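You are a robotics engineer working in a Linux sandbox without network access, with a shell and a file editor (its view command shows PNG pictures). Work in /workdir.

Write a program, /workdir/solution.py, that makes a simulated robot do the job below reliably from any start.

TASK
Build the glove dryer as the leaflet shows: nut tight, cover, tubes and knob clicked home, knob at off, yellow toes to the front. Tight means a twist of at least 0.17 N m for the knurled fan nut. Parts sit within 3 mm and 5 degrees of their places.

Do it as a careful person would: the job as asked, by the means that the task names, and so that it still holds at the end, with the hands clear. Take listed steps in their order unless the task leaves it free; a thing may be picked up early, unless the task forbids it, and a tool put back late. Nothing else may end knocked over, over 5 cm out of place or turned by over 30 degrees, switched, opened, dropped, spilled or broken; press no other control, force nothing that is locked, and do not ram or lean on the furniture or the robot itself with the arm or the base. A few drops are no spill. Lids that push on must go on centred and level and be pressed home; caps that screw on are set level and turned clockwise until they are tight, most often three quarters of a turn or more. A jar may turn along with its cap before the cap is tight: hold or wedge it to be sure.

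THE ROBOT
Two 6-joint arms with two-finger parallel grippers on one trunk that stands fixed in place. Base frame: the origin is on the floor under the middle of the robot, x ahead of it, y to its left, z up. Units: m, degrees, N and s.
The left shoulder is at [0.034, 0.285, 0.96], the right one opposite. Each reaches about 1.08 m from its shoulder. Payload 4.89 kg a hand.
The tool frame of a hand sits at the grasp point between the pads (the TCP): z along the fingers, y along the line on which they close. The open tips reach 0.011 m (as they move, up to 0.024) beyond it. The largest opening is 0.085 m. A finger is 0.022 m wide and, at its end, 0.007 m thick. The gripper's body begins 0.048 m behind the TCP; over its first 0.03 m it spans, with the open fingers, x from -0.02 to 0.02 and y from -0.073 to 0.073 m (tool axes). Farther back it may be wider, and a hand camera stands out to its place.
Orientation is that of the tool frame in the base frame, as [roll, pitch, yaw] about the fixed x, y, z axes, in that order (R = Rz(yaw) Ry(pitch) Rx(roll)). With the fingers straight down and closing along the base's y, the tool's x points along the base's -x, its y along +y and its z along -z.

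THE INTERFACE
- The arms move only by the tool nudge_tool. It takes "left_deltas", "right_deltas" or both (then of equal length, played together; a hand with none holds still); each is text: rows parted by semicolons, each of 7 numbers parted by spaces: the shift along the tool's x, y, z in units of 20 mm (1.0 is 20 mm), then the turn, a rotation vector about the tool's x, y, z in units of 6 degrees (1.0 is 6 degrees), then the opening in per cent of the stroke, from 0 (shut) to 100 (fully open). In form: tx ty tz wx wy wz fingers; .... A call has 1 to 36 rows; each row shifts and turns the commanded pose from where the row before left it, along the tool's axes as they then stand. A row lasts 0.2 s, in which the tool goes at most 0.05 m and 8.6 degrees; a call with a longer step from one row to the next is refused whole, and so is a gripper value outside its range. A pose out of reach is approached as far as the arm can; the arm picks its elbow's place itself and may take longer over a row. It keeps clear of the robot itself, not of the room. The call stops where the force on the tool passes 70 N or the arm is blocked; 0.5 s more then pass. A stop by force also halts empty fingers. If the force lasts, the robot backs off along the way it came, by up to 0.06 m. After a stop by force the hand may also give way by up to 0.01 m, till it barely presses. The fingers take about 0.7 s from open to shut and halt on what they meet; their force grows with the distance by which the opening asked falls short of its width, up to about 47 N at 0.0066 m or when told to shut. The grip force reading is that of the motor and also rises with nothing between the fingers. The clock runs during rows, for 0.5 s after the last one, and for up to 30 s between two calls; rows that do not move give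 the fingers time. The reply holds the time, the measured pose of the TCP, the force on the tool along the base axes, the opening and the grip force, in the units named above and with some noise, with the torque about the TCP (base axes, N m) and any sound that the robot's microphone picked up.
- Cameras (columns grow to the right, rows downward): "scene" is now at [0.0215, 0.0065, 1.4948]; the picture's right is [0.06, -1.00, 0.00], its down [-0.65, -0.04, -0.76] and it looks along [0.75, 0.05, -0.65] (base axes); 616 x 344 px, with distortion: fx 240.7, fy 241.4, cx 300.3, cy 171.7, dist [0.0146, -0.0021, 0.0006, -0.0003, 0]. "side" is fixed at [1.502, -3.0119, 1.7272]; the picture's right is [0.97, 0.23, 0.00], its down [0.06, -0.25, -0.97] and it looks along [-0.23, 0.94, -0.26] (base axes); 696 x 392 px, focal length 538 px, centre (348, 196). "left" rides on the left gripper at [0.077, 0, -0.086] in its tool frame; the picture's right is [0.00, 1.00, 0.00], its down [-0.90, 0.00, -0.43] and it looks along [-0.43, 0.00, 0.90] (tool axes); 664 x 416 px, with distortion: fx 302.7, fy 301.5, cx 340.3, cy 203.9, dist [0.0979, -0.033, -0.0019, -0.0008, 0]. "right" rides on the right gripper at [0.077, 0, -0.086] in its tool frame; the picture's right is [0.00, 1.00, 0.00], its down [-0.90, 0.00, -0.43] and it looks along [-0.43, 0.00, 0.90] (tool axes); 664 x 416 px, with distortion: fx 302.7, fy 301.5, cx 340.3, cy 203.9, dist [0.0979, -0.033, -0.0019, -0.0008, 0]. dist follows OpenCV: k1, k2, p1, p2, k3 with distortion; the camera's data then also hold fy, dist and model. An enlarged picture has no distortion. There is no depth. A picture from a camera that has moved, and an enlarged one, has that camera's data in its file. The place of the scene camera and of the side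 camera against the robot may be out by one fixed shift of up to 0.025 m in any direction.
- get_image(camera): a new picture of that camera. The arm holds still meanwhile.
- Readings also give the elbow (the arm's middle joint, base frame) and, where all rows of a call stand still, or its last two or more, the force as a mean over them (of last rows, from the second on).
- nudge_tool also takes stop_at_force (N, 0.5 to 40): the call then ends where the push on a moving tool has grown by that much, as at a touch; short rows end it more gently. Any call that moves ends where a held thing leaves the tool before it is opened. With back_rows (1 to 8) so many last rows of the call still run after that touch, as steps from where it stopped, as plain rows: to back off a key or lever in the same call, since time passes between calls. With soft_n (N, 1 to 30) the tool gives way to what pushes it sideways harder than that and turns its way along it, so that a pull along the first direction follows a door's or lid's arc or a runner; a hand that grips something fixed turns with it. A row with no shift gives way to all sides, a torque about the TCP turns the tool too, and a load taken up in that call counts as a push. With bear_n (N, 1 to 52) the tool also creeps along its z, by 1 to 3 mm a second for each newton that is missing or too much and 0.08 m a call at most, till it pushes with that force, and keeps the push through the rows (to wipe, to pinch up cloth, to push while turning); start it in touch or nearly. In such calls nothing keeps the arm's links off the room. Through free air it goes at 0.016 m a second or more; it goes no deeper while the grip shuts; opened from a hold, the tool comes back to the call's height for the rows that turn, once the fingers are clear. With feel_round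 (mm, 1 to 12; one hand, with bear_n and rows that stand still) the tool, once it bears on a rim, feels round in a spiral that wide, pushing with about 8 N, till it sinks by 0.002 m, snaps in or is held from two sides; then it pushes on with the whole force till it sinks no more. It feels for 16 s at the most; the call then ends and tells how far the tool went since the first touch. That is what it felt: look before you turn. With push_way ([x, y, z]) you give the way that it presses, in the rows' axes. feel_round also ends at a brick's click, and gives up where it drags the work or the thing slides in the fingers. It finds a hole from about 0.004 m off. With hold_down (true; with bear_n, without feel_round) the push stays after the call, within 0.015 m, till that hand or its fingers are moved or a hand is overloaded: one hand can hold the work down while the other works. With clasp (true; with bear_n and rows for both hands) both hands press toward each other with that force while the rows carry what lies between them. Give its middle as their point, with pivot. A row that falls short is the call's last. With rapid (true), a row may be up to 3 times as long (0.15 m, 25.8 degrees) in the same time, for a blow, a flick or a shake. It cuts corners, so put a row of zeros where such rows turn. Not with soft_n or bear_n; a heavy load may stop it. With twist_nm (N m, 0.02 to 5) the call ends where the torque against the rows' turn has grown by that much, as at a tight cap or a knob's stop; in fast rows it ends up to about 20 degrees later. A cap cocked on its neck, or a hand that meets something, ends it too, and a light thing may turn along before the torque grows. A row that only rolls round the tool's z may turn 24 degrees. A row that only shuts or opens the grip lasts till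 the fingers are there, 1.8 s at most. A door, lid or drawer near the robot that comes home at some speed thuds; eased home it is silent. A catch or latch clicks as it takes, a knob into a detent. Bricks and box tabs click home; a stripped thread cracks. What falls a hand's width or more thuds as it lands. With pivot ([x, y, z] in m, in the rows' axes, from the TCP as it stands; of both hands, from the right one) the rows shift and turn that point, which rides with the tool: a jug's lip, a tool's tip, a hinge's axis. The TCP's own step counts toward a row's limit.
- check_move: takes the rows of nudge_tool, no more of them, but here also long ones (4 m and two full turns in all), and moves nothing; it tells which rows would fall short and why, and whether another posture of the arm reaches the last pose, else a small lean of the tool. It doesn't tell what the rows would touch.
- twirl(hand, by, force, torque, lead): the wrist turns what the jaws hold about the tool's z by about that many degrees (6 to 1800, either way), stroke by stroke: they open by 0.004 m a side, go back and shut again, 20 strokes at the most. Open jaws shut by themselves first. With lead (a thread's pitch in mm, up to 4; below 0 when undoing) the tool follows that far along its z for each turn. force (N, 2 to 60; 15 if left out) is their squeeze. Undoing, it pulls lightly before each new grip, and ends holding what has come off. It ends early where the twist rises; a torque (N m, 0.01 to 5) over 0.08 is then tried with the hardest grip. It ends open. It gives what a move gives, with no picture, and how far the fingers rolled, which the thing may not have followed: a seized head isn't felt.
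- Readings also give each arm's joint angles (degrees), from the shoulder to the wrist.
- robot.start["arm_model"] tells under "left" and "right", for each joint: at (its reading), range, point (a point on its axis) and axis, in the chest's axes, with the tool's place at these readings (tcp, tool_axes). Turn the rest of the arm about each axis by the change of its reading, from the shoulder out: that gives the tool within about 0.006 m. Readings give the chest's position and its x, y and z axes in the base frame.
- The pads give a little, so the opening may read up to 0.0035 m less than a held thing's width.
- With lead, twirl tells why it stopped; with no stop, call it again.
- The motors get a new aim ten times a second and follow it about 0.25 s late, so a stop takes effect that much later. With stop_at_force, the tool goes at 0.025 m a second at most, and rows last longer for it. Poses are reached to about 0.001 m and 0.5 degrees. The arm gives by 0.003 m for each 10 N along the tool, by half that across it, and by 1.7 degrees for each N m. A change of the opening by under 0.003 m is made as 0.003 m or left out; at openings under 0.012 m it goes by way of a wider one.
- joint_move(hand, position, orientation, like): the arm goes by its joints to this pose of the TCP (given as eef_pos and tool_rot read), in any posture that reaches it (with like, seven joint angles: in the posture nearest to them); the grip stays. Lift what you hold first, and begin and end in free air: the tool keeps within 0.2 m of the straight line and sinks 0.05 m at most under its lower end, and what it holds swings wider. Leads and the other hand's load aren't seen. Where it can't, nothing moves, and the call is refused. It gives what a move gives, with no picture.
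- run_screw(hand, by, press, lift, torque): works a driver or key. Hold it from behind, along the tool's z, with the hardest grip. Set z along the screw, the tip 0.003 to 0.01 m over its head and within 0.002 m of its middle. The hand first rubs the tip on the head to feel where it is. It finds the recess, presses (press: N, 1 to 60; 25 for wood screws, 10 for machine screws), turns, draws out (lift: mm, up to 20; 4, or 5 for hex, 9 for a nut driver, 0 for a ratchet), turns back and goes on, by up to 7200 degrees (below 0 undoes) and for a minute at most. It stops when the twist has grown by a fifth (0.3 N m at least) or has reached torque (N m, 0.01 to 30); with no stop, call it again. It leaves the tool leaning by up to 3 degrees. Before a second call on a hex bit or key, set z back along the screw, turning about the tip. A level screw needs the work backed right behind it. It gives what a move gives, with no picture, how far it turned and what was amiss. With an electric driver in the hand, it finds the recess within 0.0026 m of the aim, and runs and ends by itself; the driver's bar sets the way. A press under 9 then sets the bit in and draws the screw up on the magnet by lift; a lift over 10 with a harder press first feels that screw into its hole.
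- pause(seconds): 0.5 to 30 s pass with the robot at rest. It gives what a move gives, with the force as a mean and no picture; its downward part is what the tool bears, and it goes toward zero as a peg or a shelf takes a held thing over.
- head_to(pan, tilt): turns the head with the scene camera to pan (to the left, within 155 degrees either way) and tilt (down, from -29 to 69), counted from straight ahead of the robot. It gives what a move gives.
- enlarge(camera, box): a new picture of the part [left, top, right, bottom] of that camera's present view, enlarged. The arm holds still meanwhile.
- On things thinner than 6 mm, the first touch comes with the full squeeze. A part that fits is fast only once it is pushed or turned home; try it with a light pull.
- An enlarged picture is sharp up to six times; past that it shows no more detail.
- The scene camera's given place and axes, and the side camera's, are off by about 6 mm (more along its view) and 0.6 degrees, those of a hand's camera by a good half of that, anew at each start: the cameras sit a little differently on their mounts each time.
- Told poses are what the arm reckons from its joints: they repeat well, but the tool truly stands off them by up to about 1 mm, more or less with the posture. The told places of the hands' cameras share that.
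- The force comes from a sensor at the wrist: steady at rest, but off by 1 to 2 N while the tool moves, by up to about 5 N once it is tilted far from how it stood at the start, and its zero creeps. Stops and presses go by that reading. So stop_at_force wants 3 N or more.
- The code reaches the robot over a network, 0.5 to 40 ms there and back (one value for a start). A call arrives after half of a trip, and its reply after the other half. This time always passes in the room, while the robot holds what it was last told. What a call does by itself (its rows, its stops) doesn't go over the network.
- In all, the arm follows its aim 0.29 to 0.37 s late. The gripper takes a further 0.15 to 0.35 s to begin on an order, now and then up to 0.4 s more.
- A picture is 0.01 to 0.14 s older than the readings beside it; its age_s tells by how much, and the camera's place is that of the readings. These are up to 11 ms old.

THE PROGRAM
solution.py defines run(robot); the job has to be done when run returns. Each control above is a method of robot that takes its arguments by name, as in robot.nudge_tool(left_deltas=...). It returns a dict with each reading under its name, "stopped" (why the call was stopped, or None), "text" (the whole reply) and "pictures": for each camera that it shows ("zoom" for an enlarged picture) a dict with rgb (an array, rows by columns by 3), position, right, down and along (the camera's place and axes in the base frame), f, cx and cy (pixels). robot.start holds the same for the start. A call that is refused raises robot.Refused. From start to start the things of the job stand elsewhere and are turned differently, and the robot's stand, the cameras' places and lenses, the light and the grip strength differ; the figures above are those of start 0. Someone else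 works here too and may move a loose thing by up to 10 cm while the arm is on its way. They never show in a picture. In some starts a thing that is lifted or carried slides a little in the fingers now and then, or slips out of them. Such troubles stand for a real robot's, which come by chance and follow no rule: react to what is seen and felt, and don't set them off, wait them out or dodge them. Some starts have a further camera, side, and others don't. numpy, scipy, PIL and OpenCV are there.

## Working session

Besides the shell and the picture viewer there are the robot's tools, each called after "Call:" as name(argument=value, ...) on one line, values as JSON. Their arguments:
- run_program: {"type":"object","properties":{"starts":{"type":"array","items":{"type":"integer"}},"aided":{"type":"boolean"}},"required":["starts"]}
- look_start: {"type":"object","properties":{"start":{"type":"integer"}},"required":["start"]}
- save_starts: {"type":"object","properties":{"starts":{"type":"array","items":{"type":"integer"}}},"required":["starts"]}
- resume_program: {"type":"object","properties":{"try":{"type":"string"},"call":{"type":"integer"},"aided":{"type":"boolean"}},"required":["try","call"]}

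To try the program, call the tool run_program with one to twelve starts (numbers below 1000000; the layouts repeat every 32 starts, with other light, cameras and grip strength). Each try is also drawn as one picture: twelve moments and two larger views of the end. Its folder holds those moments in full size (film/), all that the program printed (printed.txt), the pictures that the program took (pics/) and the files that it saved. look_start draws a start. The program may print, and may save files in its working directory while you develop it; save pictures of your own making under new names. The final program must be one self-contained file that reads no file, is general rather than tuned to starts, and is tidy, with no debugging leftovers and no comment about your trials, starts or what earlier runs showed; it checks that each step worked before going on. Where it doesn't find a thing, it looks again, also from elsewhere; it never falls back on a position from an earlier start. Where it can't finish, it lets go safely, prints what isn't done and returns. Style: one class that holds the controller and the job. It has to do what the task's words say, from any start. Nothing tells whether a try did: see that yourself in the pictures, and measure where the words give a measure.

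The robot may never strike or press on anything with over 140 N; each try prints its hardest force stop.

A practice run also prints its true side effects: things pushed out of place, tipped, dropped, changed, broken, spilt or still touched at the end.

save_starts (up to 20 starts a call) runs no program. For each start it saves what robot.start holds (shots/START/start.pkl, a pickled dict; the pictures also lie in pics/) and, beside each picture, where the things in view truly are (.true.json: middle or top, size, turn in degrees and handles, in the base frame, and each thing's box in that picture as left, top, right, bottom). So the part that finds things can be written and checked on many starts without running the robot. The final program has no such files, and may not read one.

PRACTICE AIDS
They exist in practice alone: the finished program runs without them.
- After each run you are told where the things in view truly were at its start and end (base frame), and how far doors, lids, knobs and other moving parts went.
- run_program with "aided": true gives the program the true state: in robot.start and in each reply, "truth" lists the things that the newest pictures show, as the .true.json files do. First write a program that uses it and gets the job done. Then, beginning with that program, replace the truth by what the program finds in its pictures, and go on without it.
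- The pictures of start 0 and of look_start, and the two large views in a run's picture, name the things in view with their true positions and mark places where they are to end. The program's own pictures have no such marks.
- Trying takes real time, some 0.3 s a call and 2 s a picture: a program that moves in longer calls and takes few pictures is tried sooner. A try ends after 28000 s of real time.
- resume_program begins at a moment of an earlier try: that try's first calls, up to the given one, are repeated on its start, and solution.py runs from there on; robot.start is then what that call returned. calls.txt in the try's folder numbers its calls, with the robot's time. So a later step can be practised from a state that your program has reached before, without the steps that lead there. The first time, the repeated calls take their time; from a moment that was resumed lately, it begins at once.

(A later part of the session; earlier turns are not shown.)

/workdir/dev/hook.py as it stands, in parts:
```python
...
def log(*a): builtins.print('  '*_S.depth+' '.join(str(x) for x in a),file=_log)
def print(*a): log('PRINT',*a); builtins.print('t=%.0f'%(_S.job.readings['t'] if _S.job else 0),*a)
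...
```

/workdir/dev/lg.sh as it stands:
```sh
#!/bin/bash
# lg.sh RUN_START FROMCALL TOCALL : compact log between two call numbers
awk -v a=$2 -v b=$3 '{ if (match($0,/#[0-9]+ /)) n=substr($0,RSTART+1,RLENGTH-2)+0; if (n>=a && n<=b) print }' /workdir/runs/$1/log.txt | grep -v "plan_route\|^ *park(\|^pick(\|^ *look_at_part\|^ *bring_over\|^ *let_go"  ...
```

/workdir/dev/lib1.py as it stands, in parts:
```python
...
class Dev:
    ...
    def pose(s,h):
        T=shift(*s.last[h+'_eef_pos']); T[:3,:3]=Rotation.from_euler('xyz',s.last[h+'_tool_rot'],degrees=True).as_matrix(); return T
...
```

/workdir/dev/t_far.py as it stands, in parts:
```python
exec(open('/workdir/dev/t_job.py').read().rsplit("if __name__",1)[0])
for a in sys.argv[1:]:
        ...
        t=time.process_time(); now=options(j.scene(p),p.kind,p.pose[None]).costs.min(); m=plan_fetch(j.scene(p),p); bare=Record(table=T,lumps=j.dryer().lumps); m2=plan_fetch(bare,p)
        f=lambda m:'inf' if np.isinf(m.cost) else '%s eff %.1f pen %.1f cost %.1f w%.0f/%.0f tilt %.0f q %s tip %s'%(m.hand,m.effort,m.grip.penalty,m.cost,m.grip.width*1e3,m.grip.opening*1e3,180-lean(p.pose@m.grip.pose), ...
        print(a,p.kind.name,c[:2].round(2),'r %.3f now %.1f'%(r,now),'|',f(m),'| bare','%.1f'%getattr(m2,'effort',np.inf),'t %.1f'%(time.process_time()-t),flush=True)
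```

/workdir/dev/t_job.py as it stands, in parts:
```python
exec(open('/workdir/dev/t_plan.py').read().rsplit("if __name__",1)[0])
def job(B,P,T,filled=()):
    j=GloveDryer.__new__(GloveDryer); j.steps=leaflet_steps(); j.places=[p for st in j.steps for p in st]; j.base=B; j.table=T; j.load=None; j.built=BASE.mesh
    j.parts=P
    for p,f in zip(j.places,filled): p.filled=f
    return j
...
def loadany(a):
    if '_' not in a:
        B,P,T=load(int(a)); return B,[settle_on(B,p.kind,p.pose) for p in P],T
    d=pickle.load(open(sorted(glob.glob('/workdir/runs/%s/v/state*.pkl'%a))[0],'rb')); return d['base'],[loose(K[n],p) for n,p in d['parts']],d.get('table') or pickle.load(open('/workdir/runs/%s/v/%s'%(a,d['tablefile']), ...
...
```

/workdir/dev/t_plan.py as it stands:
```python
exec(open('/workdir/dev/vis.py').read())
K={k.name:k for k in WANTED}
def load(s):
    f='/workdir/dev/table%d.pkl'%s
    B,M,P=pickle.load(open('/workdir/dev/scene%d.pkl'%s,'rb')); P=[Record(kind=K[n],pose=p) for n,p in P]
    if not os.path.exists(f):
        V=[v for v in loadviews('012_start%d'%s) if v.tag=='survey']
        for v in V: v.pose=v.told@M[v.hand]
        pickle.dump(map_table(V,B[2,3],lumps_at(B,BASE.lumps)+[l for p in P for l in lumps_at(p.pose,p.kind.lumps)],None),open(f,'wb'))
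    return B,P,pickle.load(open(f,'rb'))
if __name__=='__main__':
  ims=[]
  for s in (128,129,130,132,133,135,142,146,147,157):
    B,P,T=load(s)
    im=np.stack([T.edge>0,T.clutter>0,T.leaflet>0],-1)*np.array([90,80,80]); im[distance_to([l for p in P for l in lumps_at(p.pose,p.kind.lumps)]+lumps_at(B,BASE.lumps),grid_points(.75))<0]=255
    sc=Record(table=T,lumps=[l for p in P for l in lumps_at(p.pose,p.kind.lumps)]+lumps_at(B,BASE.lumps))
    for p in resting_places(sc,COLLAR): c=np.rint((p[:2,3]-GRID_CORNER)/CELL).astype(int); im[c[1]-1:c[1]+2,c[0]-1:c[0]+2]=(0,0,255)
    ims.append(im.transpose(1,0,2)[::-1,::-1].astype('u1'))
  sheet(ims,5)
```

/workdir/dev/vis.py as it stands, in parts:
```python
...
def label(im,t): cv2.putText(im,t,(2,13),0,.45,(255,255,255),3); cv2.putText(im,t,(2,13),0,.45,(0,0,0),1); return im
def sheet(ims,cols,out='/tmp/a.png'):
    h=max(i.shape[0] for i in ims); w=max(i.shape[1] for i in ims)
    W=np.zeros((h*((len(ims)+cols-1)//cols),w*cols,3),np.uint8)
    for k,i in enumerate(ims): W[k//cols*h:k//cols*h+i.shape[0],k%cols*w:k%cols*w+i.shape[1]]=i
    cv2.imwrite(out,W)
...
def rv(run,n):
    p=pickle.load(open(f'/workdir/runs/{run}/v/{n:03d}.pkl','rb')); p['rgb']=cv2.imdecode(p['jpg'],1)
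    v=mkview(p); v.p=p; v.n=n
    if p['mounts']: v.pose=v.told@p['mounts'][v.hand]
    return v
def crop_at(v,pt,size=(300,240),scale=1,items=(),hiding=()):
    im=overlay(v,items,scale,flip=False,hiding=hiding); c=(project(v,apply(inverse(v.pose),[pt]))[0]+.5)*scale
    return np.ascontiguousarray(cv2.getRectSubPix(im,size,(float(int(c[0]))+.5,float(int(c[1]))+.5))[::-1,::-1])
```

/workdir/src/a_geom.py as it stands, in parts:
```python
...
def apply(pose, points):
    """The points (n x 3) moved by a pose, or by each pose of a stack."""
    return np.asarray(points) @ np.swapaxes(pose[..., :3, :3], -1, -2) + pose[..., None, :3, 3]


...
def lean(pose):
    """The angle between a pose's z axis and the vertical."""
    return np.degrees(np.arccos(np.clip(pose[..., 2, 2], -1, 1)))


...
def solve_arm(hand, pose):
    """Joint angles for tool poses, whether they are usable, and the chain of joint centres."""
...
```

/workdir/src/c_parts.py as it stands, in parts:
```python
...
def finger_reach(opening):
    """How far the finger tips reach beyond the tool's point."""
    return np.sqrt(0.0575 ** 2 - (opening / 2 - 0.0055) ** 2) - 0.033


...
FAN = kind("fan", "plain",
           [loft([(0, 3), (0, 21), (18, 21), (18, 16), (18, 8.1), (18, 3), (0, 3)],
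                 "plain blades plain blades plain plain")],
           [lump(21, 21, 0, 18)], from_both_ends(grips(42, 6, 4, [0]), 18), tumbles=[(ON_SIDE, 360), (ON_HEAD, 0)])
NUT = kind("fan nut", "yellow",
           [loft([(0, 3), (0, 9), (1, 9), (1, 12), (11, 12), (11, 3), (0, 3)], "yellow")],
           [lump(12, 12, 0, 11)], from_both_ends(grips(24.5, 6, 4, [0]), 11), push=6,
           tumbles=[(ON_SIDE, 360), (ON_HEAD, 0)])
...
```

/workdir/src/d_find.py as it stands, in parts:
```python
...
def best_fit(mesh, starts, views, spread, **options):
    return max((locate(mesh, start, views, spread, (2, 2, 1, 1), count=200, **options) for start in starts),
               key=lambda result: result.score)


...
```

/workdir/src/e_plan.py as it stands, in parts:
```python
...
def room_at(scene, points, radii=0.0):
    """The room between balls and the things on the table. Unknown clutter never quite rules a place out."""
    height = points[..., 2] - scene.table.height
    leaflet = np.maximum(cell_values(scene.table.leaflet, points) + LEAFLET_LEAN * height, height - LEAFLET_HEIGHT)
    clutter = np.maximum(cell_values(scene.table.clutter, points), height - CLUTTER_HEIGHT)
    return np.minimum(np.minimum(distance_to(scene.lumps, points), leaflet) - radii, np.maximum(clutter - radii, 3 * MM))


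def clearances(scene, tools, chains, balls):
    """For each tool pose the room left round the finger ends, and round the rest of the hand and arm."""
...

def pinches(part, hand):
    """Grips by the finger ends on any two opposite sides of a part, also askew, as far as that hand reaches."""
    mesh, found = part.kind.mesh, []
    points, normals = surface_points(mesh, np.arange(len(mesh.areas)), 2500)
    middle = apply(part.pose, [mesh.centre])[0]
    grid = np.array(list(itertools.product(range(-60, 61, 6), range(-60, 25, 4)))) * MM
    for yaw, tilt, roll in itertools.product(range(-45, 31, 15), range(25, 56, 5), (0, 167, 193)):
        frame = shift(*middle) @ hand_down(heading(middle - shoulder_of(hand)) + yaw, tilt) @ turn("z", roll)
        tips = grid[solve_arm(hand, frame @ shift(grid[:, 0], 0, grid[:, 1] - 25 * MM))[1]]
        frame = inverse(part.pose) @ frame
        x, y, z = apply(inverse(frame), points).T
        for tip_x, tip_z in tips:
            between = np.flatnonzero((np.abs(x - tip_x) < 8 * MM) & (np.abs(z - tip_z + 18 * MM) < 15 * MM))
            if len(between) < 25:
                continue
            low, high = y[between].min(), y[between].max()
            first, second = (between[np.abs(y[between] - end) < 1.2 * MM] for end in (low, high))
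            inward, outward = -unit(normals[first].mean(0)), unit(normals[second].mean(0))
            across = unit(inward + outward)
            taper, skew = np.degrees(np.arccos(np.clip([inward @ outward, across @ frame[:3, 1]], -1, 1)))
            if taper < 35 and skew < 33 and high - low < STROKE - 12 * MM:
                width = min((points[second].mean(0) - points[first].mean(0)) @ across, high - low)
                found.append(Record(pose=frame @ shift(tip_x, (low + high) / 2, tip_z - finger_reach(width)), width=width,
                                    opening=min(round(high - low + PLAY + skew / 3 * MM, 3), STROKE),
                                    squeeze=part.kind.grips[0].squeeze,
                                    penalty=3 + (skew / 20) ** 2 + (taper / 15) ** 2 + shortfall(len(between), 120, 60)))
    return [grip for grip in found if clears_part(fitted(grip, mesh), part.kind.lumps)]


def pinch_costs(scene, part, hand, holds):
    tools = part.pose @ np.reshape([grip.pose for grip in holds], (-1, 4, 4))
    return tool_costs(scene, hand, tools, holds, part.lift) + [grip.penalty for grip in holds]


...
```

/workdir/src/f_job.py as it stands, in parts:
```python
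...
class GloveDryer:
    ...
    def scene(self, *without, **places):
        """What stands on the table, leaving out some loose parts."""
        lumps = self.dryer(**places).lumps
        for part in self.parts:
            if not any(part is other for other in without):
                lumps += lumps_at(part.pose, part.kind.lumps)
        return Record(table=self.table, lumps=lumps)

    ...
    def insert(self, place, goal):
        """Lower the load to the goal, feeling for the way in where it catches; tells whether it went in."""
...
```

```bash
cd /workdir && dev/lg.sh 019_start188 70 125 220; echo ...; dev/lg.sh 019_start188 293 320 220; echo; grep -h "twirl" runs/019_start1{80,84,85,90,68}/log.txt | cut -c1-250;  grep -h "SEAT fan" runs/01[89]_start*/log.txt | cut -c1-100
```

```text
#70 t84 R13 <.8569 -.1923 .9092 l170 h-168> w41.2/0.0 g40 F[0 1 0] 
#71 t85 R1 <.8564 -.1922 .8944 l170 h-168> w41.2/0.0 g40 F[0 0 0] 
find_in_hand() = fit(sup .83 match 1.00 seen 132 vals [ .5 .2 2. 0. -.3 0. 1.5]) 
<.8559 -.1922 .8705 l0 h12> moved [ .6 .2 2. 0. -.3 0. ] est-true [0.8 .9 .4] yaw .0
base [view45] fit(sup .52 match .82 seen 274 vals [ 0. -.6 0. -0. 0. -0. 0. ]) est-true [ .6 -.4 -1.3] yaw .4
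insert([fan <.0000 .0000 .0650 l0 h0>], <.8572 -.1935 .8277 l170 h-168>)
#73 t87 R2 <.8569 -.1932 .8611 l170 h-168> w41.2/0.0 g39 F[-1 0 0] g6 
#74 t89 R22 <.8572 -.1932 .8565 l170 h-168> w41.2/0.0 g40 F[0 0 0] g4 STOP touch
#75 t95 R3 <.8581 -.1915 .8292 l170 h-168> w41.2/0.0 g40 F[-1 -1 1] {'bear_n': 10, 'feel_round': 4} STOP it sank and bears again, or is held from two sides; the commanded pose is now the measured one
#76 t97 R5 <.8581 -.1915 .8292 l170 h-168> w41.2/0.0 g39 F[-1 -1 4] {'bear_n': 5.0} 
#77 t99 R5 <.8581 -.1916 .8292 l170 h-168> w41.2/0.0 g40 F[-3 -1 10] {'bear_n': 10.0} 
#78 t100 R6 <.8581 -.1916 .8292 l170 h-168> w41.2/0.0 g40 F[-1 0 3] {'bear_n': 3} 
SEAT fan True miss [0.9 1.9 1.5] tilt 10 fast False
#79 t102 R3 <.8581 -.1916 .8274 l170 h-168> w56.0/56.0 g0 F[0 0 0] 
#80 t104 R6 <.8682 -.1898 .8881 l170 h-168> w56.0/56.0 g0 F[ 0 0 -1] 
secure([fan <.0000 .0000 .0650 l0 h0>])
base [view46] fit(sup .48 match .65 seen 340 vals [-0.4 .2 0. -0. 0. .1 0. ]) est-true [ .2 -.3 -1.3] yaw .5
find_at_place() = fit(sup .87 match .99 seen 155 vals [ .4 1.6 3.3 -.2 -.1 -0. .7] beside 1.7 above 3.3 lean .2 turned .0) 
AT fan [46] est-true [-0.4 .4 2.1] yaw -.0
adjust([fan <.0000 .0000 .0650 l0 h0>], fit(sup .87 match .99 seen 155 vals [ .4 1.6 3.3 -.2 -.1 -0. .7] beside 1.7 above 3.3 lean .2 turned .0))
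#82 t105 R2 <.8565 -.1934 .8911 l180 h-167> w56.0/56.0 g0 F[0 1 0] 
#83 t106 R1 <.8565 -.1929 .8508 l180 h-167> w56.0/56.0 g0 F[-1 0 0] 
#84 t108 R4 <.8567 -.1930 .8317 l180 h-167> w56.0/56.0 g0 F[0 0 1] g6 
#85 t110 R3 <.8567 -.1931 .8319 l180 h-168> w41.2/0.0 g40 F[ 0 -1 3] 
#86 t110 R1 <.8567 -.1931 .8319 l180 h-168> w41.2/0.0 g40 F[-1 -1 3] g10 
#87 t112 R5 <.8568 -.1931 .8319 l180 h-168> w41.2/0.0 g40 F[-2 1 7] {'bear_n': 6.7} 
#88 t114 R5 <.8567 -.1930 .8318 l180 h-168> w41.2/0.0 g40 F[ 2 -1 12] {'bear_n': 13.3} 
#89 t115 R5 <.8568 -.1930 .8317 l180 h-168> w41.2/0.0 g40 F[-4 -1 19] {'bear_n': 20.0} 
#90 t117 R6 <.8568 -.1929 .8317 l180 h-168> w41.2/0.0 g40 F[-1 0 3] {'bear_n': 3} 
#91 t119 R3 <.8567 -.1930 .8310 l180 h-167> w56.0/56.0 g0 F[0 0 0] 
#92 t121 R6 <.8569 -.1929 .8911 l180 h-168> w56.0/56.0 g0 F[ 0 0 -1] 
secure([fan <.0000 .0000 .0650 l0 h0>])
base [view47] fit(sup .50 match .58 seen 344 vals [ .5 -0. 0. -0. -0. .1 0. ]) est-true [ .6 -.3 -1.3] yaw .5
find_at_place() = fit(sup .86 match .99 seen 155 vals [ .2 .4 2.2 0. -.4 -0. .9] beside .5 above 2.2 lean .4 turned .0) 
AT fan [47] est-true [-0.2 .1 .9] yaw .0
MOVE(fan nut right <.7979 .0858 .7387 l0 h90> tool<.7979 .0858 .7648 l180 h-90> w24 -> <.8566 -.1933 .8217 l0 h13> tool<.8566 -.1933 .8478 l180 h-167> cost 2.6 site) 
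#94 t123 R2 <.8563 -.1932 .9587 l180 h-168> w38.0/38.5 g0 F[-1 0 0] 
#95 t126 R10 <.7886 .0800 .9579 l180 h-90> w38.0/38.5 g0 F[-1 0 0] 
#96 t127 R3 <.7981 .0856 .8242 l180 h-90> w38.0/38.5 g0 F[0 0 0] 
PRINT trying again, as the fan nut is not where it was seen
free_hands()
#98 t130 R5 <.7985 .0856 .8745 l180 h-90> w38.0/38.5 g0 F[0 0 0] g15 
survey()
#99 t134 R18 <.4203 -.4506 1.1183 l180 h-180> w38.0/38.5 g0 F[0 1 0] 
#100 t136 L7 <.5002 .1787 1.1191 l179 h179> w85.2/85.0 g0 F[0 0 0] R7 <.5006 -.1808 1.1198 l180 h-179> w85.2/85.0 g0 F[0 0 0] 
#105 t138 L5 <.6598 .1795 1.1198 l180 h-146> w85.2/85.0 g0 F[0 0 0] R5 <.6609 -.1807 1.1202 l180 h146> w85.2/85.0 g0 F[0 0 0] 
#110 t140 L5 <.7803 .1800 1.1203 l175 h174> w85.2/85.0 g0 F[-1 -1 0] R5 <.7803 -.1800 1.1202 l175 h-174> w85.2/85.0 g0 F[-1 0 0] 
#115 t142 L4 <.8304 .2001 1.1195 l158 h-166> w85.2/85.0 g0 F[-1 -1 0] R4 <.8302 -.2001 1.1203 l158 h166> w85.2/85.0 g0 F[-1 0 0] 
#120 t144 L5 <.8295 .4206 1.1202 l162 h174> w85.2/85.0 g0 F[-1 -1 0] R5 <.8293 -.4203 1.1200 l162 h-174> w85.2/85.0 g0 F[-1 0 1] 
#125 t146 L6 <.7393 .4396 1.1199 l180 h-146> w85.2/85.0 g0 F[0 0 0] R6 <.7399 -.4397 1.1201 l180 h146> w85.2/85.0 g0 F[0 0 0] 
...
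#297 t653 L5 <.7787 .1785 1.1203 l175 h174> w85.2/85.0 g0 F[ 0 -1 1] R5 <.7799 -.1804 1.1196 l175 h-174> w85.2/85.0 g0 F[-1 0 0] 
#298 t654 L1 <.7803 .1808 1.1192 l175 h174> w85.2/85.0 g0 F[ 0 -1 0] R1 <.7795 -.1802 1.1200 l175 h-174> w85.2/85.0 g0 F[0 0 0] 
#303 t655 L4 <.8302 .1999 1.1199 l158 h-166> w85.2/85.0 g0 F[ 0 -1 0] R4 <.8296 -.2001 1.1200 l158 h166> w85.2/85.0 g0 F[-1 0 1] 
#308 t658 L5 <.8299 .4202 1.1204 l162 h174> w85.2/85.0 g0 F[ 0 -2 0] R5 <.8293 -.4197 1.1203 l162 h-174> w85.2/85.0 g0 F[-1 0 0] 
#313 t661 L6 <.7398 .4402 1.1199 l180 h-146> w85.2/85.0 g0 F[0 0 0] R6 <.7409 -.4398 1.1196 l180 h146> w85.2/85.0 g0 F[0 0 0] 
#318 t663 L6 <.6204 .4398 1.1198 l180 h169> w85.2/85.0 g0 F[0 0 0] R6 <.6201 -.4399 1.1192 l180 h-169> w85.2/85.0 g0 F[0 0 0] 

      #96 t187 twirl R1 <0.8701 -0.0883 0.8523 l179 h-168> w35.6/0.0 g0 F[0 0 0] {'by': 900, 'force': 20, 'torque': 0.3, 'lead': 1.0} 
      #97 t251 twirl R1 <0.8694 -0.0883 0.8502 l179 h-169> w35.6/35.6 g0 F[0 0 0] {'by': 900, 'force': 20, 'torque': 0.3, 'lead': 1.0} 
      #98 t287 twirl R1 <0.8701 -0.0885 0.8493 l178 h-178> w36.1/35.6 g0 F[0 0 0] {'by': 900, 'force': 20, 'torque': 0.3, 'lead': 1.0} STOP the twist at the wrist rose to the torque asked for
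      #97 t193 twirl R1 <0.8947 -0.1574 0.8519 l179 h-177> w37.5/0.0 g0 F[0 0 0] {'by': 900, 'force': 20, 'torque': 0.3, 'lead': 1.0} 
      #98 t258 twirl R1 <0.8953 -0.1570 0.8495 l179 h-177> w37.5/37.5 g0 F[0 0 1] {'by': 900, 'force': 20, 'torque': 0.3, 'lead': 1.0} 
      #99 t296 twirl R1 <0.8958 -0.1569 0.8495 l179 h165> w38.0/37.5 g0 F[0 0 0] {'by': 900, 'force': 20, 'torque': 0.3, 'lead': 1.0} STOP the twist at the wrist rose to the torque asked for
      #133 t203 twirl R1 <0.9179 -0.1854 0.8522 l179 h-175> w35.9/0.0 g0 F[0 0 0] {'by': 900, 'force': 20, 'torque': 0.3, 'lead': 1.0} 
      #134 t269 twirl R1 <0.9180 -0.1858 0.8495 l178 h-175> w35.9/35.9 g0 F[0 0 0] {'by': 900, 'force': 20, 'torque': 0.3, 'lead': 1.0} 
      #135 t306 twirl R1 <0.9172 -0.1857 0.8494 l178 h178> w35.9/35.9 g0 F[0 0 0] {'by': 900, 'force': 20, 'torque': 0.3, 'lead': 1.0} STOP the twist at the wrist rose to the torque asked for
      #97 t185 twirl R1 <0.9075 -0.1605 0.8510 l179 h-170> w37.5/0.0 g0 F[ 0 -1  0] {'by': 900, 'force': 20, 'torque': 0.3, 'lead': 1.0} 
      #98 t252 twirl R1 <0.9087 -0.1603 0.8484 l179 h-170> w37.5/37.5 g0 F[1 0 0] {'by': 900, 'force': 20, 'torque': 0.3, 'lead': 1.0} 
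      #99 t290 twirl R1 <0.9084 -0.1603 0.8474 l179 h170> w38.0/37.5 g0 F[1 0 0] {'by': 900, 'force': 20, 'torque': 0.3, 'lead': 1.0} STOP the twist at the wrist rose to the torque asked for
      #95 t187 twirl R1 <0.8662 -0.1810 0.8517 l179 h-178> w36.0/0.0 g0 F[0 0 0] {'by': 900, 'force': 20, 'torque': 0.3, 'lead': 1.0} 
      #96 t252 twirl R1 <0.8664 -0.1815 0.8500 l178 h-178> w36.0/36.0 g0 F[0 0 0] {'by': 900, 'force': 20, 'torque': 0.3, 'lead': 1.0} 
      #97 t289 twirl R1 <0.8658 -0.1812 0.8488 l178 h172> w36.0/36.0 g0 F[0 0 0] {'by': 900, 'force': 20, 'torque': 0.3, 'lead': 1.0} STOP the twist at the wrist rose to the torque asked for
  SEAT fan True miss [0.4 0.1 0.5] tilt 1 fast False
  SEAT fan nut True miss [0.2 0.7 0.6] tilt 0 fast True
  SEAT fan True miss [-0.4  0.   0.4] tilt 0 fast False
  SEAT fan nut True miss [ 0.5 -0.4  1.9] tilt 0 fast True
  SEAT fan True miss [-0.6  0.8  1. ] tilt 30 fast False
  SEAT fan nut True miss [-0.8  0.1 -0.2] tilt 0 fast True
  SEAT fan True miss [0.3 0.7 0.4] tilt 10 fast False
  SEAT fan nut True miss [-0.6 -0.4  2.3] tilt 0 fast True
  SEAT fan True miss [0.7 0.2 0.8] tilt 30 fast False
  SEAT fan nut True miss [-1.4 -0.6  0.1] tilt 0 fast True
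  SEAT fan True miss [-0.1  0.7  1.1] tilt 1 fast False
  SEAT fan nut True miss [1.1 0.3 4.1] tilt 0 fast True
  SEAT fan True miss [1.2 0.6 0.1] tilt 20 fast False
  SEAT fan nut True miss [ 0.6 -0.3  1.8] tilt 0 fast True
  SEAT fan True miss [0.4 0.1 0.6] tilt 0 fast False
  SEAT fan nut True miss [-0.1 -0.3  2. ] tilt 0 fast True
  SEAT fan True miss [-0.9  0.6  0.6] tilt 10 fast False
  SEAT fan nut True miss [-1.1 -0.4  1.2] tilt 0 fast True
  SEAT fan True miss [0.1 0.3 0.7] tilt 20 fast False
  SEAT fan nut True miss [ 0.5 -0.4  0.9] tilt 0 fast True
  SEAT fan True miss [0.2 0.8 0.3] tilt 0 fast False
  SEAT fan nut True miss [-0.2 -0.2  0.4] tilt 0 fast True
  SEAT fan True miss [-0.1  0.3  0.8] tilt 1 fast False
  SEAT fan nut True miss [0.1 0.3 2.3] tilt 0 fast True
  SEAT fan True miss [1.  0.7 1.1] tilt 20 fast False
  SEAT fan nut True miss [-0.9  0.2  0.1] tilt 0 fast True
  SEAT fan True miss [ 0.5 -0.5  0.9] tilt 30 fast False
  SEAT fan nut True miss [0.4 0.3 1.6] tilt 0 fast True
  SEAT fan True miss [ 0.1 -0.3  0.7] tilt 20 fast False
  SEAT fan nut True miss [-0.7 -0.4  0.7] tilt 0 fast True
  SEAT fan True miss [ 0.3 -0.7  0.2] tilt 20 fast False
  SEAT fan nut True miss [0.5 0.4 0.6] tilt 0 fast True
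  SEAT fan True miss [0.9 1.9 1.5] tilt 10 fast False
  SEAT fan nut False miss [-1.3  2.  11. ] tilt 0 fast False
  SEAT fan nut False miss [-1.1  0.   9.6] tilt 0 fast False
  SEAT fan nut False miss [-1.4 -0.2  9.8] tilt 0 fast False
  SEAT fan True miss [-0.  -1.1  1.4] tilt 0 fast False
  SEAT fan nut True miss [0.1 0.3 0.6] tilt 0 fast True
```

```bash
cd /workdir && sed -n 294,322p runs/019_start188/log.txt | cut -c1-250; echo; grep -B9 -m1 "twirl" runs/019_start184/log.txt | cut -c1-200; grep -n "twirl" runs/019_start188/calls.txt | head -8 | cut -c1-600; ls runs/019_start188 runs/019_start188/film
```

```text
    now [fan nut <0.6853 0.1165 0.7387 l0 h75>] est-true [ 0.3  0.5 -0.8] yaw 0.0
  #257 t276  R2 <0.6850 0.1165 0.7766 l180 h-105> w38.8/38.5 g0 F[0 0 1]  
  #258 t277  R3 <0.6856 0.1165 0.7646 l180 h-105> w38.8/38.5 g0 F[0 0 0] {'stop_at_force': 6} 
  #259 t279  R3 <0.6855 0.1165 0.7645 l180 h-105> w24.8/0.0 g40 F[0 0 1]  
  #260 t280  R5 <0.6854 0.1165 0.7783 l180 h-105> w24.8/0.0 g40 F[ 0  0 -1] {'stop_at_force': 8} 
install([fan nut <0.0000 0.0000 0.0830 l0 h0>], <0.8569 -0.1932 0.8217 l0 h12>)
  bring_over(<0.8569 -0.1932 0.8217 l0 h12>, 0.046)
    plan_route() = route(room 12 cost 0.72 <0.6853 0.1165 0.8587 l180 h-105> <0.8569 -0.1932 0.8935 l180 h-168>) 
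    #261 t282  R4 <0.6849 0.1164 0.8580 l180 h-105> w24.8/0.0 g39 F[-1  0 -1]  
    #262 t285  R15 <0.8578 -0.1933 0.8929 l180 h-167> w24.8/0.0 g40 F[-1  1 -1]  
    find_in_hand() = fit(sup 0.78 match 0.90 seen 61 vals [ 0.3  0.4  0.9 -0.  -0.4  0.   0.3]) 
       <0.8580 -0.1928 0.8680 l0 h13> moved [ 0.3  0.4  0.9 -0.  -0.4  0. ] est-true [ 0.9  0.2 -0.5] yaw -0.0
  base [view151] fit(sup 0.51 match 0.78 seen 293 vals [ 0.2 -0.1  0.  -0.  -0.   0.2  0. ]) est-true [ 1.  -0.3 -1.3] yaw 0.7
  insert([fan nut <0.0000 0.0000 0.0830 l0 h0>], <0.8570 -0.1937 0.8466 l180 h-167>)
    plan_route() = route(room 10 cost 0.08 ) 
    #264 t287  R2 <0.8572 -0.1934 0.8609 l180 h-167> w24.8/0.0 g40 F[0 0 0] {'stop_at_force': 6} 
    #265 t290  R8 <0.8571 -0.1929 0.8507 l179 h-168> w24.8/0.0 g40 F[-1  0  0] {'stop_at_force': 4} 
    #266 t291  R5 <0.8568 -0.1929 0.8474 l179 h-168> w24.8/0.0 g40 F[-2  1  6] {'bear_n': 6.0} 
    tighten(right)
      #267 t355 twirl R1 <0.8570 -0.1920 0.8479 l180 h-167> w37.6/0.0 g0 F[ 0 -1  0] {'by': 900, 'force': 20, 'torque': 0.3, 'lead': 1.0} 
      #268 t418 twirl R1 <0.8560 -0.1920 0.8487 l179 h-168> w37.6/37.6 g0 F[-1  0  0] {'by': 900, 'force': 20, 'torque': 0.3, 'lead': 1.0} 
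      #269 t481 twirl R1 <0.8567 -0.1927 0.8501 l179 h-169> w37.6/37.6 g0 F[0 0 0] {'by': 900, 'force': 20, 'torque': 0.3, 'lead': 1.0} 
      #270 t544 twirl R1 <0.8560 -0.1917 0.8519 l178 h-170> w36.8/37.6 g0 F[0 0 0] {'by': 900, 'force': 20, 'torque': 0.3, 'lead': 1.0} 
      #271 t553 twirl R1 <0.8557 -0.1917 0.8577 l178 h41> w23.6/36.8 g40 F[ 0  0 -1] {'by': 1420, 'force': 30, 'lead': -1.0} STOP it has come off its thread and is still held
      #272 t554  R3 <0.8557 -0.1917 0.8576 l178 h41> w23.6/0.0 g40 F[ 0  0 -1]  
  SEAT fan nut False miss [-1.3  2.  11. ] tilt 0 fast False
  #273 t556  R4 <0.8555 -0.1917 0.8696 l178 h41> w23.6/0.0 g40 F[ 0  0 -1] {'stop_at_force': 8} 
  bring_over(<0.8570 -0.1933 0.8217 l0 h13>, 0.046)
    plan_route() = route(room 14 cost 0.07 ) 

    find_in_hand() = fit(sup 0.72 match 0.85 seen 66 vals [-0.   0.3  0.   0.   0.   0.   0.2]) 
       <0.8959 -0.1564 0.8677 l0 h3> moved [-0.   0.3  0.   0.   0.   0. ] est-true [ 0.8  0.6 -0.8] yaw 0.0
  base [view48] fit(sup 0.54 match 0.75 seen 324 vals [-0.  -0.2  0.   0.  -0.  -0.   0. ]) est-true [ 0.4  0.1 -0.7] yaw 0.2
  insert([fan nut <0.0000 0.0000 0.0830 l0 h0>], <0.8954 -0.1572 0.8479 l180 h-177>)
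    plan_route() = route(room 10 cost 0.08 ) 
    #94 t125  R2 <0.8958 -0.1567 0.8626 l180 h-177> w24.8/0.0 g44 F[0 0 0] {'stop_at_force': 6} 
    #95 t128  R8 <0.8960 -0.1571 0.8538 l180 h-177> w24.8/0.0 g43 F[ 0 -1  0] {'stop_at_force': 4} STOP stopped in row 8 (right hand): the force on the tool changed by as much as was asked; the comman
    #96 t129  R5 <0.8960 -0.1571 0.8538 l180 h-177> w24.8/0.0 g44 F[-1 -1  6] {'bear_n': 6.0} 
    tighten(right)
      #97 t193 twirl R1 <0.8947 -0.1574 0.8519 l179 h-177> w37.5/0.0 g0 F[0 0 0] {'by': 900, 'force': 20, 'torque': 0.3, 'lead': 1.0} 
267:267 354.6 s twirl
268:268 418.1 s twirl
269:269 480.8 s twirl
270:270 544.1 s twirl
271:271 553.1 s twirl
279:279 630.5 s twirl
280:280 632.6 s twirl
281:281 634.7 s twirl
runs/019_start188:
calls.txt
film
film.png
log.txt
pics
printed.txt
solution.py
v

runs/019_start188/film:
00_0s.png
01_29s.png
02_78s.png
03_112s.png
04_142s.png
05_177s.png
06_226s.png
07_290s.png
08_544s.png
09_875s.png
10_1214s.png
11_1504s.png
```

```bash
cd /workdir && cat > /tmp/v.py <<'EOF'
exec(open('/workdir/dev/vis.py').read())
run='019_start188'; ims=[]
for f in sorted(glob.glob('/workdir/runs/%s/v/[0-9]*.pkl'%run)):
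    p=pickle.load(open(f,'rb'))
    if p['call'] in (97,) or (180<p['call']<260 and p['tool'][2,3]<.9) or (140<p['call']<=180 and p['tool'][2,3]<.9):
        n=int(f[-7:-4]); v=rv(run,n); t=[t for t in p['truth'] if 'nut' in t['name']]
        if not t: continue
        print(n,p['call'],v.hand,t[0]['centre'],{k:t[0][k] for k in t[0] if k not in('centre','name','box')})
        parts=[q for nme,q in p['parts'] if nme=='fan nut']
        ims.append(label(crop_at(v,t[0]['centre'],(330,300),3),'%d'%n))
        if parts:
            r=best_fit(NUT.mesh,[parts[0]],[v],[3,3,0,0,0,0,1.5]); print('   ',r.support,r.match,r.seen,r.score)
sheet(ims,4)
EOF
python3 /tmp/v.py
```

```text
48 97 right [0.798, 0.086, 0.745] {'size': [0.025, 0.024, 0.011], 'yaw': -176.0, 'tilt': 0, 'foot_top_z': [0.74, 0.751]}
    0.588480469418862 0.2642289 115 0.28538964028148095
81 142 left [0.798, 0.086, 0.745] {'size': [0.025, 0.024, 0.011], 'yaw': -176.0, 'tilt': 0, 'foot_top_z': [0.74, 0.751]}
    0.4158370862869959 0.83851177 102 0.36883013078809007
82 148 left [0.715, 0.052, 0.795] {'size': [0.025, 0.024, 0.011], 'yaw': 92.0, 'tilt': 90, 'foot_top_z': [0.779, 0.811]}
115 196 left [0.715, 0.048, 0.752] {'size': [0.025, 0.024, 0.011], 'yaw': 92.0, 'tilt': 90, 'foot_top_z': [0.735, 0.769]}
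    0.7623848549080502 0.47238094 108 0.4808107201303005
116 202 left [0.685, 0.116, 0.793] {'size': [0.025, 0.024, 0.011], 'yaw': -127.0, 'tilt': 180, 'foot_top_z': [0.787, 0.798]}
117 210 right [0.685, 0.116, 0.745] {'size': [0.025, 0.024, 0.011], 'yaw': -126.0, 'tilt': 180, 'foot_top_z': [0.74, 0.751]}
    0.7312282062713829 0.14425014 115 0.2932043090895614
150 256 right [0.685, 0.116, 0.745] {'size': [0.025, 0.024, 0.011], 'yaw': -126.0, 'tilt': 180, 'foot_top_z': [0.74, 0.751]}
    0.7291792809882127 0.15792263 119 0.2993615319161861
```

View /tmp/a.png

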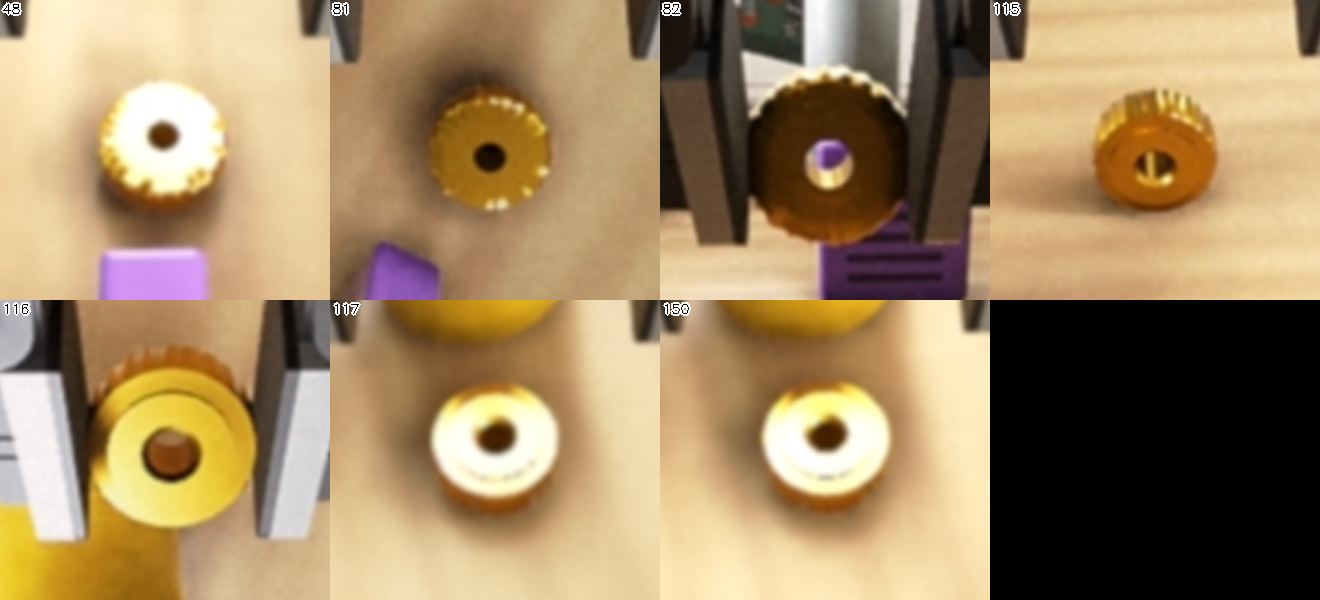

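```bash
cd /workdir && grep -n "PRINT\|next_move\|look_at_part\|  now\|  \[fan <\|^ *base <" runs/019_start171/log.txt | cut -c1-300 | head -30; python3 - <<'EOF'
import glob,re
for f in sorted(glob.glob('/workdir/runs/01[6-9]_start*/log.txt')):
    L=open(f).read().split('\n')
    for i,l in enumerate(L):
        if l.strip().startswith('insert([fan nut'):
            g=float(re.findall(r'<([^>]*)>',l)[-1].split()[2]); zs=[]
            for m in L[i+1:i+14]:
                if 'bear_n\': 6' in m or 'twirl' in m: zs.append(round(1e3*(float(re.findall(r'<([^>]*)>',m)[0].split()[2])-g),1))
            print(f[14:27],zs,end='; ')
EOF
```

```text
39:  base <0.8542 -0.2075 0.7393 l0 h-91> est-true [ 0.2  0.5 -0.7] yaw 0.1 parts 18 of 18
41:     [fan <1.0030 -0.0853 0.7393 l0 h-0>] 0.77 est-true [ 1.   0.7 -0.7] yaw -0.0
58:next_move([[fan <0.0000 0.0000 0.0650 l0 h0>]]) = MOVE(fan right <1.0030 -0.0853 0.7393 l0 h-0> tool<1.0062 -0.0837 0.7701 l155 h4> w41 -> <0.6840 -0.0280 0.7393 l0 h-90> tool<0.6856 -0.0312 0.7701 l155 h-86> cost 21.5 table) cpu 9.1
64:  look_at_part(right, [fan <1.0030 -0.0853 0.7393 l0 h-0>])
65:    now [fan <1.0024 -0.0865 0.7393 l0 h0>] est-true [ 0.4 -0.5 -0.7] yaw 0.0
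66:PRINT trying again, as the fan lies otherwise than it seemed
69:PRINT trying again, as no fan can be brought to its place
87:  base <0.8542 -0.2074 0.7393 l0 h-91> est-true [ 0.2  0.6 -0.7] yaw 0.1 parts 18 of 18
90:     [fan <1.0029 -0.0851 0.7393 l0 h-0>] 0.75 est-true [ 0.9  0.9 -0.7] yaw -0.0
106:next_move([[fan <0.0000 0.0000 0.0650 l0 h0>]]) = MOVE(fan right <1.0029 -0.0851 0.7393 l0 h-0> tool<1.0061 -0.0835 0.7701 l155 h4> w41 -> <0.6840 -0.0280 0.7393 l0 h-90> tool<0.6856 -0.0312 0.7701 l155 h-86> cost 21.4 table) cpu 8.9
112:  look_at_part(right, [fan <1.0029 -0.0851 0.7393 l0 h-0>])
113:    now [fan <1.0027 -0.0864 0.7393 l0 h-0>] est-true [ 0.7 -0.4 -0.7] yaw -0.0
114:PRINT trying again, as the fan lies otherwise than it seemed
117:PRINT trying again, as no fan can be brought to its place
135:  base <0.8540 -0.2075 0.7393 l0 h-91> est-true [-0.   0.5 -0.7] yaw 0.1 parts 18 of 18
137:     [fan <1.0030 -0.0853 0.7393 l0 h0>] 0.76 est-true [ 1.   0.7 -0.7] yaw 0.0
154:next_move([[fan <0.0000 0.0000 0.0650 l0 h0>]]) = MOVE(fan right <1.0030 -0.0853 0.7393 l0 h0> tool<1.0062 -0.0837 0.7701 l155 h4> w41 -> <0.6840 -0.0280 0.7393 l0 h-90> tool<0.6856 -0.0312 0.7701 l155 h-86> cost 21.4 table) cpu 8.7
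162:  look_at_part(right, [fan <1.0030 -0.0853 0.7393 l0 h0>])
163:    now [fan <1.0024 -0.0864 0.7393 l0 h0>] est-true [ 0.4 -0.4 -0.7] yaw 0.0
164:PRINT trying again, as the fan lies otherwise than it seemed
167:PRINT trying again, as no fan can be brought to its place
185:  base <0.8542 -0.2075 0.7393 l0 h-91> est-true [ 0.2  0.5 -0.7] yaw 0.1 parts 18 of 18
188:     [fan <1.0029 -0.0854 0.7393 l0 h0>] 0.74 est-true [ 0.9  0.6 -0.7] yaw 0.0
204:next_move([[fan <0.0000 0.0000 0.0650 l0 h0>]]) = MOVE(fan right <1.0029 -0.0854 0.7393 l0 h0> tool<1.0061 -0.0838 0.7701 l155 h4> w41 -> <0.6840 -0.0280 0.7393 l0 h-90> tool<0.6856 -0.0312 0.7701 l155 h-86> cost 21.5 table) cpu 8.3
211:  look_at_part(right, [fan <1.0029 -0.0854 0.7393 l0 h0>])
212:    now [fan <1.0026 -0.0863 0.7393 l0 h0>] est-true [ 0.6 -0.3 -0.7] yaw 0.0
213:PRINT trying again, as the fan lies otherwise than it seemed
216:PRINT trying again, as no fan can be brought to its place
217:PRINT stopped, as too many tries have failed; not done: fan, fan nut, filter, cover, knob, cartridge, collar, collar, collar, collar, short tube, short tube, long tube, long tube, glove nozzle, glove nozzle, boot nozzle, boot nozzle
016_start129/ [6.0, 3.2, 0.6, 0.2]; 016_start131/ [5.9, 4.3, 2.0, 0.9]; 016_start133/ [6.0, 4.6, 2.3, 0.9]; 016_start134/ [6.0, 2.8, 0.5, -0.7]; 016_start142/ [6.0, 3.7, 1.0, 0.0]; 016_start157/ [5.8, 3.7, 2.3, 1.8]; 017_start136/ [5.9, 3.2, 1.3, 0.4]; 017_start137/ [5.9, 3.4, 0.8, -1.0]; 017_start138/ [5.8, 4.1, 2.3, 1.3]; 017_start145/ [5.9, 3.3, 0.3, -0.5]; 017_start149/ [6.0, 3.6, 1.1, -0.1]; 017_start150/ [6.2, 4.6, 2.1, 1.5]; 017_start151/ [5.9, 4.6, 2.5, 1.0]; 017_start154/ [5.9, 4.7, 2.0, 0.8]; 017_start155/ [6.1, 3.1, 1.5, 0.3]; 017_start159/ [5.9, 4.3, 2.4, 1.5]; 018_start135/ [6.4, 4.2, 2.1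, 0.6]; 018_start140/ [6.1, 4.9, 2.7, 1.9]; 018_start141/ [6.1, 3.4, 0.8, -0.2]; 018_start143/ [6.8, 5.5, 3.3, 2.3]; 018_start144/ [6.2, 4.0, 1.6, 0.1]; 018_start146/ [7.0, 5.7, 4.4, 4.1]; 018_start150/ [6.8, 4.8, 3.0, 1.8]; 018_start151/ [6.8, 5.0, 2.5, 2.0]; 018_start154/ [6.3, 4.8, 1.2, 1.2]; 019_start168/ [6.2, 3.8, 2.1, 0.9]; 019_start169/ [6.0, 3.4, 0.4, 0.4]; 019_start177/ [7.3, 5.2, 3.1, 2.3]; 019_start180/ [6.0, 3.1, 1.0, 0.1]; 019_start184/ [5.9, 4.0, 1.6, 1.6]; 019_start185/ [6.1, 3.5, 0.8, 0.7]; 019_start187/ [6.0, 3.6, 1.1, 0.6]; 019_start188/ [0.8, 1.3, 2.1, 3.5, 5.3, 11.1]; Traceback (most recent call last):
  File "<stdin>", line 8, in <module>
IndexError: list index out of range
```

```bash
cd /workdir && cat > /tmp/why2.py <<'EOF'
exec(open('/workdir/dev/t_job.py').read().rsplit("if __name__",1)[0])
B,P,T=loadany('019_start171'); j=job(B,P,T)
p=[p for p in P if p.kind is FAN][0]
def rep(H,n=8):
    tools=p.pose@np.stack([g.pose for g in H]); q,u,ch=solve_arm('right',tools); balls=np.stack([g.balls for g in H]); sc=j.scene(p)
    f,b=clearances(sc,tools,ch,balls); c=pinch_costs(sc,p,'right',H)
    print(len(H),np.isfinite(c).sum())
    for k in np.lexsort((-np.minimum(f,b),c))[:n]:
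        g=H[k]; rm=room_at(sc,apply(tools[k],g.balls[:,:3]),g.balls[:,3]); w=12+np.argmin(rm[12:])
        print('  f %.1f b %.1f tilt %.0f pen %.1f w%.0f/%.0f'%(f[k]*1e3,b[k]*1e3,180-lean(tools[k]),g.penalty,g.width*1e3,g.opening*1e3),q[k,2:].round(1),(apply(g.pose,[[0,0,finger_reach(g.width)]])[0]*1e3).round(),'cost %.1f'%c[k],'ball',(g.balls[w]*1e3).round())
rep(pinches(p,'right'))
p.pose[:2,3]=1.0024,-.0865
rep(pinches(p,'right'))
import inspect
src=open('/workdir/src/e_plan.py').read(); s=src[src.index('def pinches'):src.index('def pinch_costs')]
exec(s.replace("range(-45, 31, 15), range(25, 56, 5), (0, 167, 193)","range(-45, 46, 7), range(20, 41, 3), (0,15,-15,150,160,170,180,190,200,210)").replace("range(-60, 61, 6), range(-60, 25, 4)","range(-24,25,3),range(-24,25,3)"))
rep(pinches(p,'right'),14)
EOF
python3 /tmp/why2.py
```

```text
3144 1
  f 36.2 b 3.5 tilt 25 pen 7.0 w41/58 [   7.5  117.5  100.2 -170.3] [13. -0. 10.] cost 15.9 ball [-46.   6. -82.  15.]
  f 21.4 b 1.2 tilt 25 pen 6.0 w41/59 [  11.4  119.6  100.1 -144.5] [12. -4. 10.] cost inf ball [  0.  52. -35.  15.]
  f 20.3 b 1.2 tilt 30 pen 3.4 w42/58 [   5.9  117.8  109.6 -154.9] [ 7. -2.  8.] cost inf ball [-46.   6. -82.  15.]
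  f 33.7 b 0.9 tilt 30 pen 6.2 w41/58 [  22.3  131.   102.4 -170.7] [12. -0. 11.] cost inf ball [ -46.    6. -100.   15.]
  f 31.9 b 0.7 tilt 30 pen 7.4 w41/56 [  23.5  131.4  102.4 -170.6] [10.  0. 15.] cost inf ball [-46.   6. -82.  15.]
  f 31.0 b 0.7 tilt 25 pen 6.4 w41/57 [  20.7  126.4   93.4 -159.8] [13. -1. 10.] cost inf ball [ -46.    6. -100.   15.]
  f 30.9 b 0.6 tilt 25 pen 3.1 w42/58 [  14.8  121.4  100.3 -170.2] [ 7. -0.  8.] cost inf ball [-46.   6. -82.  15.]
  f 18.4 b 0.6 tilt 30 pen 5.8 w41/58 [   9.2  119.2  109.6 -154.8] [ 5. -1. 12.] cost inf ball [  0.  51. -35.  15.]
3159 0
  f 36.8 b 2.4 tilt 25 pen 6.8 w41/57 [   6.1  117.   100.2 -170.3] [14. -0.  7.] cost inf ball [ -46.    6. -100.   15.]
  f 35.3 b 2.3 tilt 25 pen 6.9 w41/57 [   9.3  118.4  100.2 -170.3] [13. -0. 10.] cost inf ball [-46.   6. -82.  15.]
  f 19.7 b 0.8 tilt 30 pen 3.4 w42/58 [   8.1  118.9  109.6 -154.9] [ 7. -2.  8.] cost inf ball [-46.  -6. -82.  15.]
  f 20.8 b 0.6 tilt 25 pen 6.0 w41/59 [  12.7  120.2  100.1 -144.5] [12. -4. 10.] cost inf ball [  0.  52. -35.  15.]
  f 20.0 b 0.4 tilt 35 pen 3.8 w42/59 [  16.8  128.2  113.  -155.7] [10. -2. 16.] cost inf ball [-46.   6. -82.  15.]
  f 17.8 b 0.1 tilt 30 pen 5.8 w41/58 [  10.7  120.   109.6 -154.8] [ 5. -1. 12.] cost inf ball [  0.  51. -35.  15.]
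  f 33.1 b -0.2 tilt 30 pen 6.2 w41/58 [  22.9  131.4  102.4 -170.7] [12. -0. 11.] cost inf ball [ -46.    6. -100.   15.]
  f 30.4 b -0.4 tilt 25 pen 6.4 w41/57 [  21.4  126.8   93.4 -159.8] [13. -1. 10.] cost inf ball [-46.   6. -82.  15.]
51302 95
  f 22.0 b 6.1 tilt 26 pen 3.4 w42/57 [  11.1  118.4  104.1 -158.9] [ 5. -1. 12.] cost 9.1 ball [  0.  50. -34.  15.]
  f 23.3 b 6.5 tilt 26 pen 3.2 w42/57 [   9.4  117.8  104.1 -158.9] [ 7. -1.  9.] cost 9.2 ball [-46.  -6. -82.  15.]
  f 25.8 b 4.7 tilt 29 pen 3.6 w42/59 [  18.6  125.6  105.9 -169.1] [ 5. -0. 12.] cost 9.2 ball [-46.   6. -82.  15.]
  f 23.1 b 6.1 tilt 29 pen 4.7 w41/57 [  17.   124.7  105.8 -159.2] [ 8. -1. 13.] cost 9.4 ball [  0.  50. -34.  15.]
  f 24.2 b 5.9 tilt 26 pen 4.4 w41/58 [  21.   126.6   97.8 -153.6] [11. -2. 14.] cost 9.4 ball [  0.  51. -35.  15.]
  f 25.7 b 8.3 tilt 23 pen 4.6 w41/58 [  11.6  118.1   96.9 -153.5] [11. -2. 14.] cost 9.4 ball [-46.   6. -82.  15.]
  f 20.5 b 3.2 tilt 29 pen 3.7 w42/57 [  19.   125.8  105.9 -159.2] [ 5. -1. 12.] cost 9.7 ball [  0.  50. -34.  15.]
  f 24.6 b 7.0 tilt 26 pen 4.6 w41/56 [  16.3  123.1  101.1 -156.3] [ 9. -2. 10.] cost 9.7 ball [  0.  50. -34.  15.]
  f 24.7 b 9.1 tilt 26 pen 4.4 w41/57 [   7.   116.2  104.1 -158.9] [ 8. -1. 13.] cost 9.9 ball [  0.  50. -34.  15.]
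  f 20.6 b 4.0 tilt 26 pen 3.2 w41/57 [  12.8  119.6  104.2 -158.9] [ 4. -1.  8.] cost 9.9 ball [  0.  50. -34.  15.]
  f 25.9 b 5.3 tilt 26 pen 4.6 w41/56 [  15.2  122.7  101.1 -156.4] [11. -2.  8.] cost 10.0 ball [-46.  -6. -82.  15.]
  f 21.7 b 2.1 tilt 29 pen 3.2 w42/58 [  17.9  125.5  105.8 -159.2] [ 7. -1.  9.] cost 10.0 ball [-46.  -6. -82.  15.]
  f 27.2 b 9.4 tilt 26 pen 5.8 w41/56 [  14.   121.8  101.  -156.4] [12. -2. 12.] cost 10.0 ball [-46.  -6. -82.  15.]
  f 19.4 b 3.2 tilt 26 pen 3.5 w41/57 [  14.1  120.1  104.2 -158.8] [ 3. -1. 10.] cost 10.1 ball [  0.  50. -34.  15.]
```

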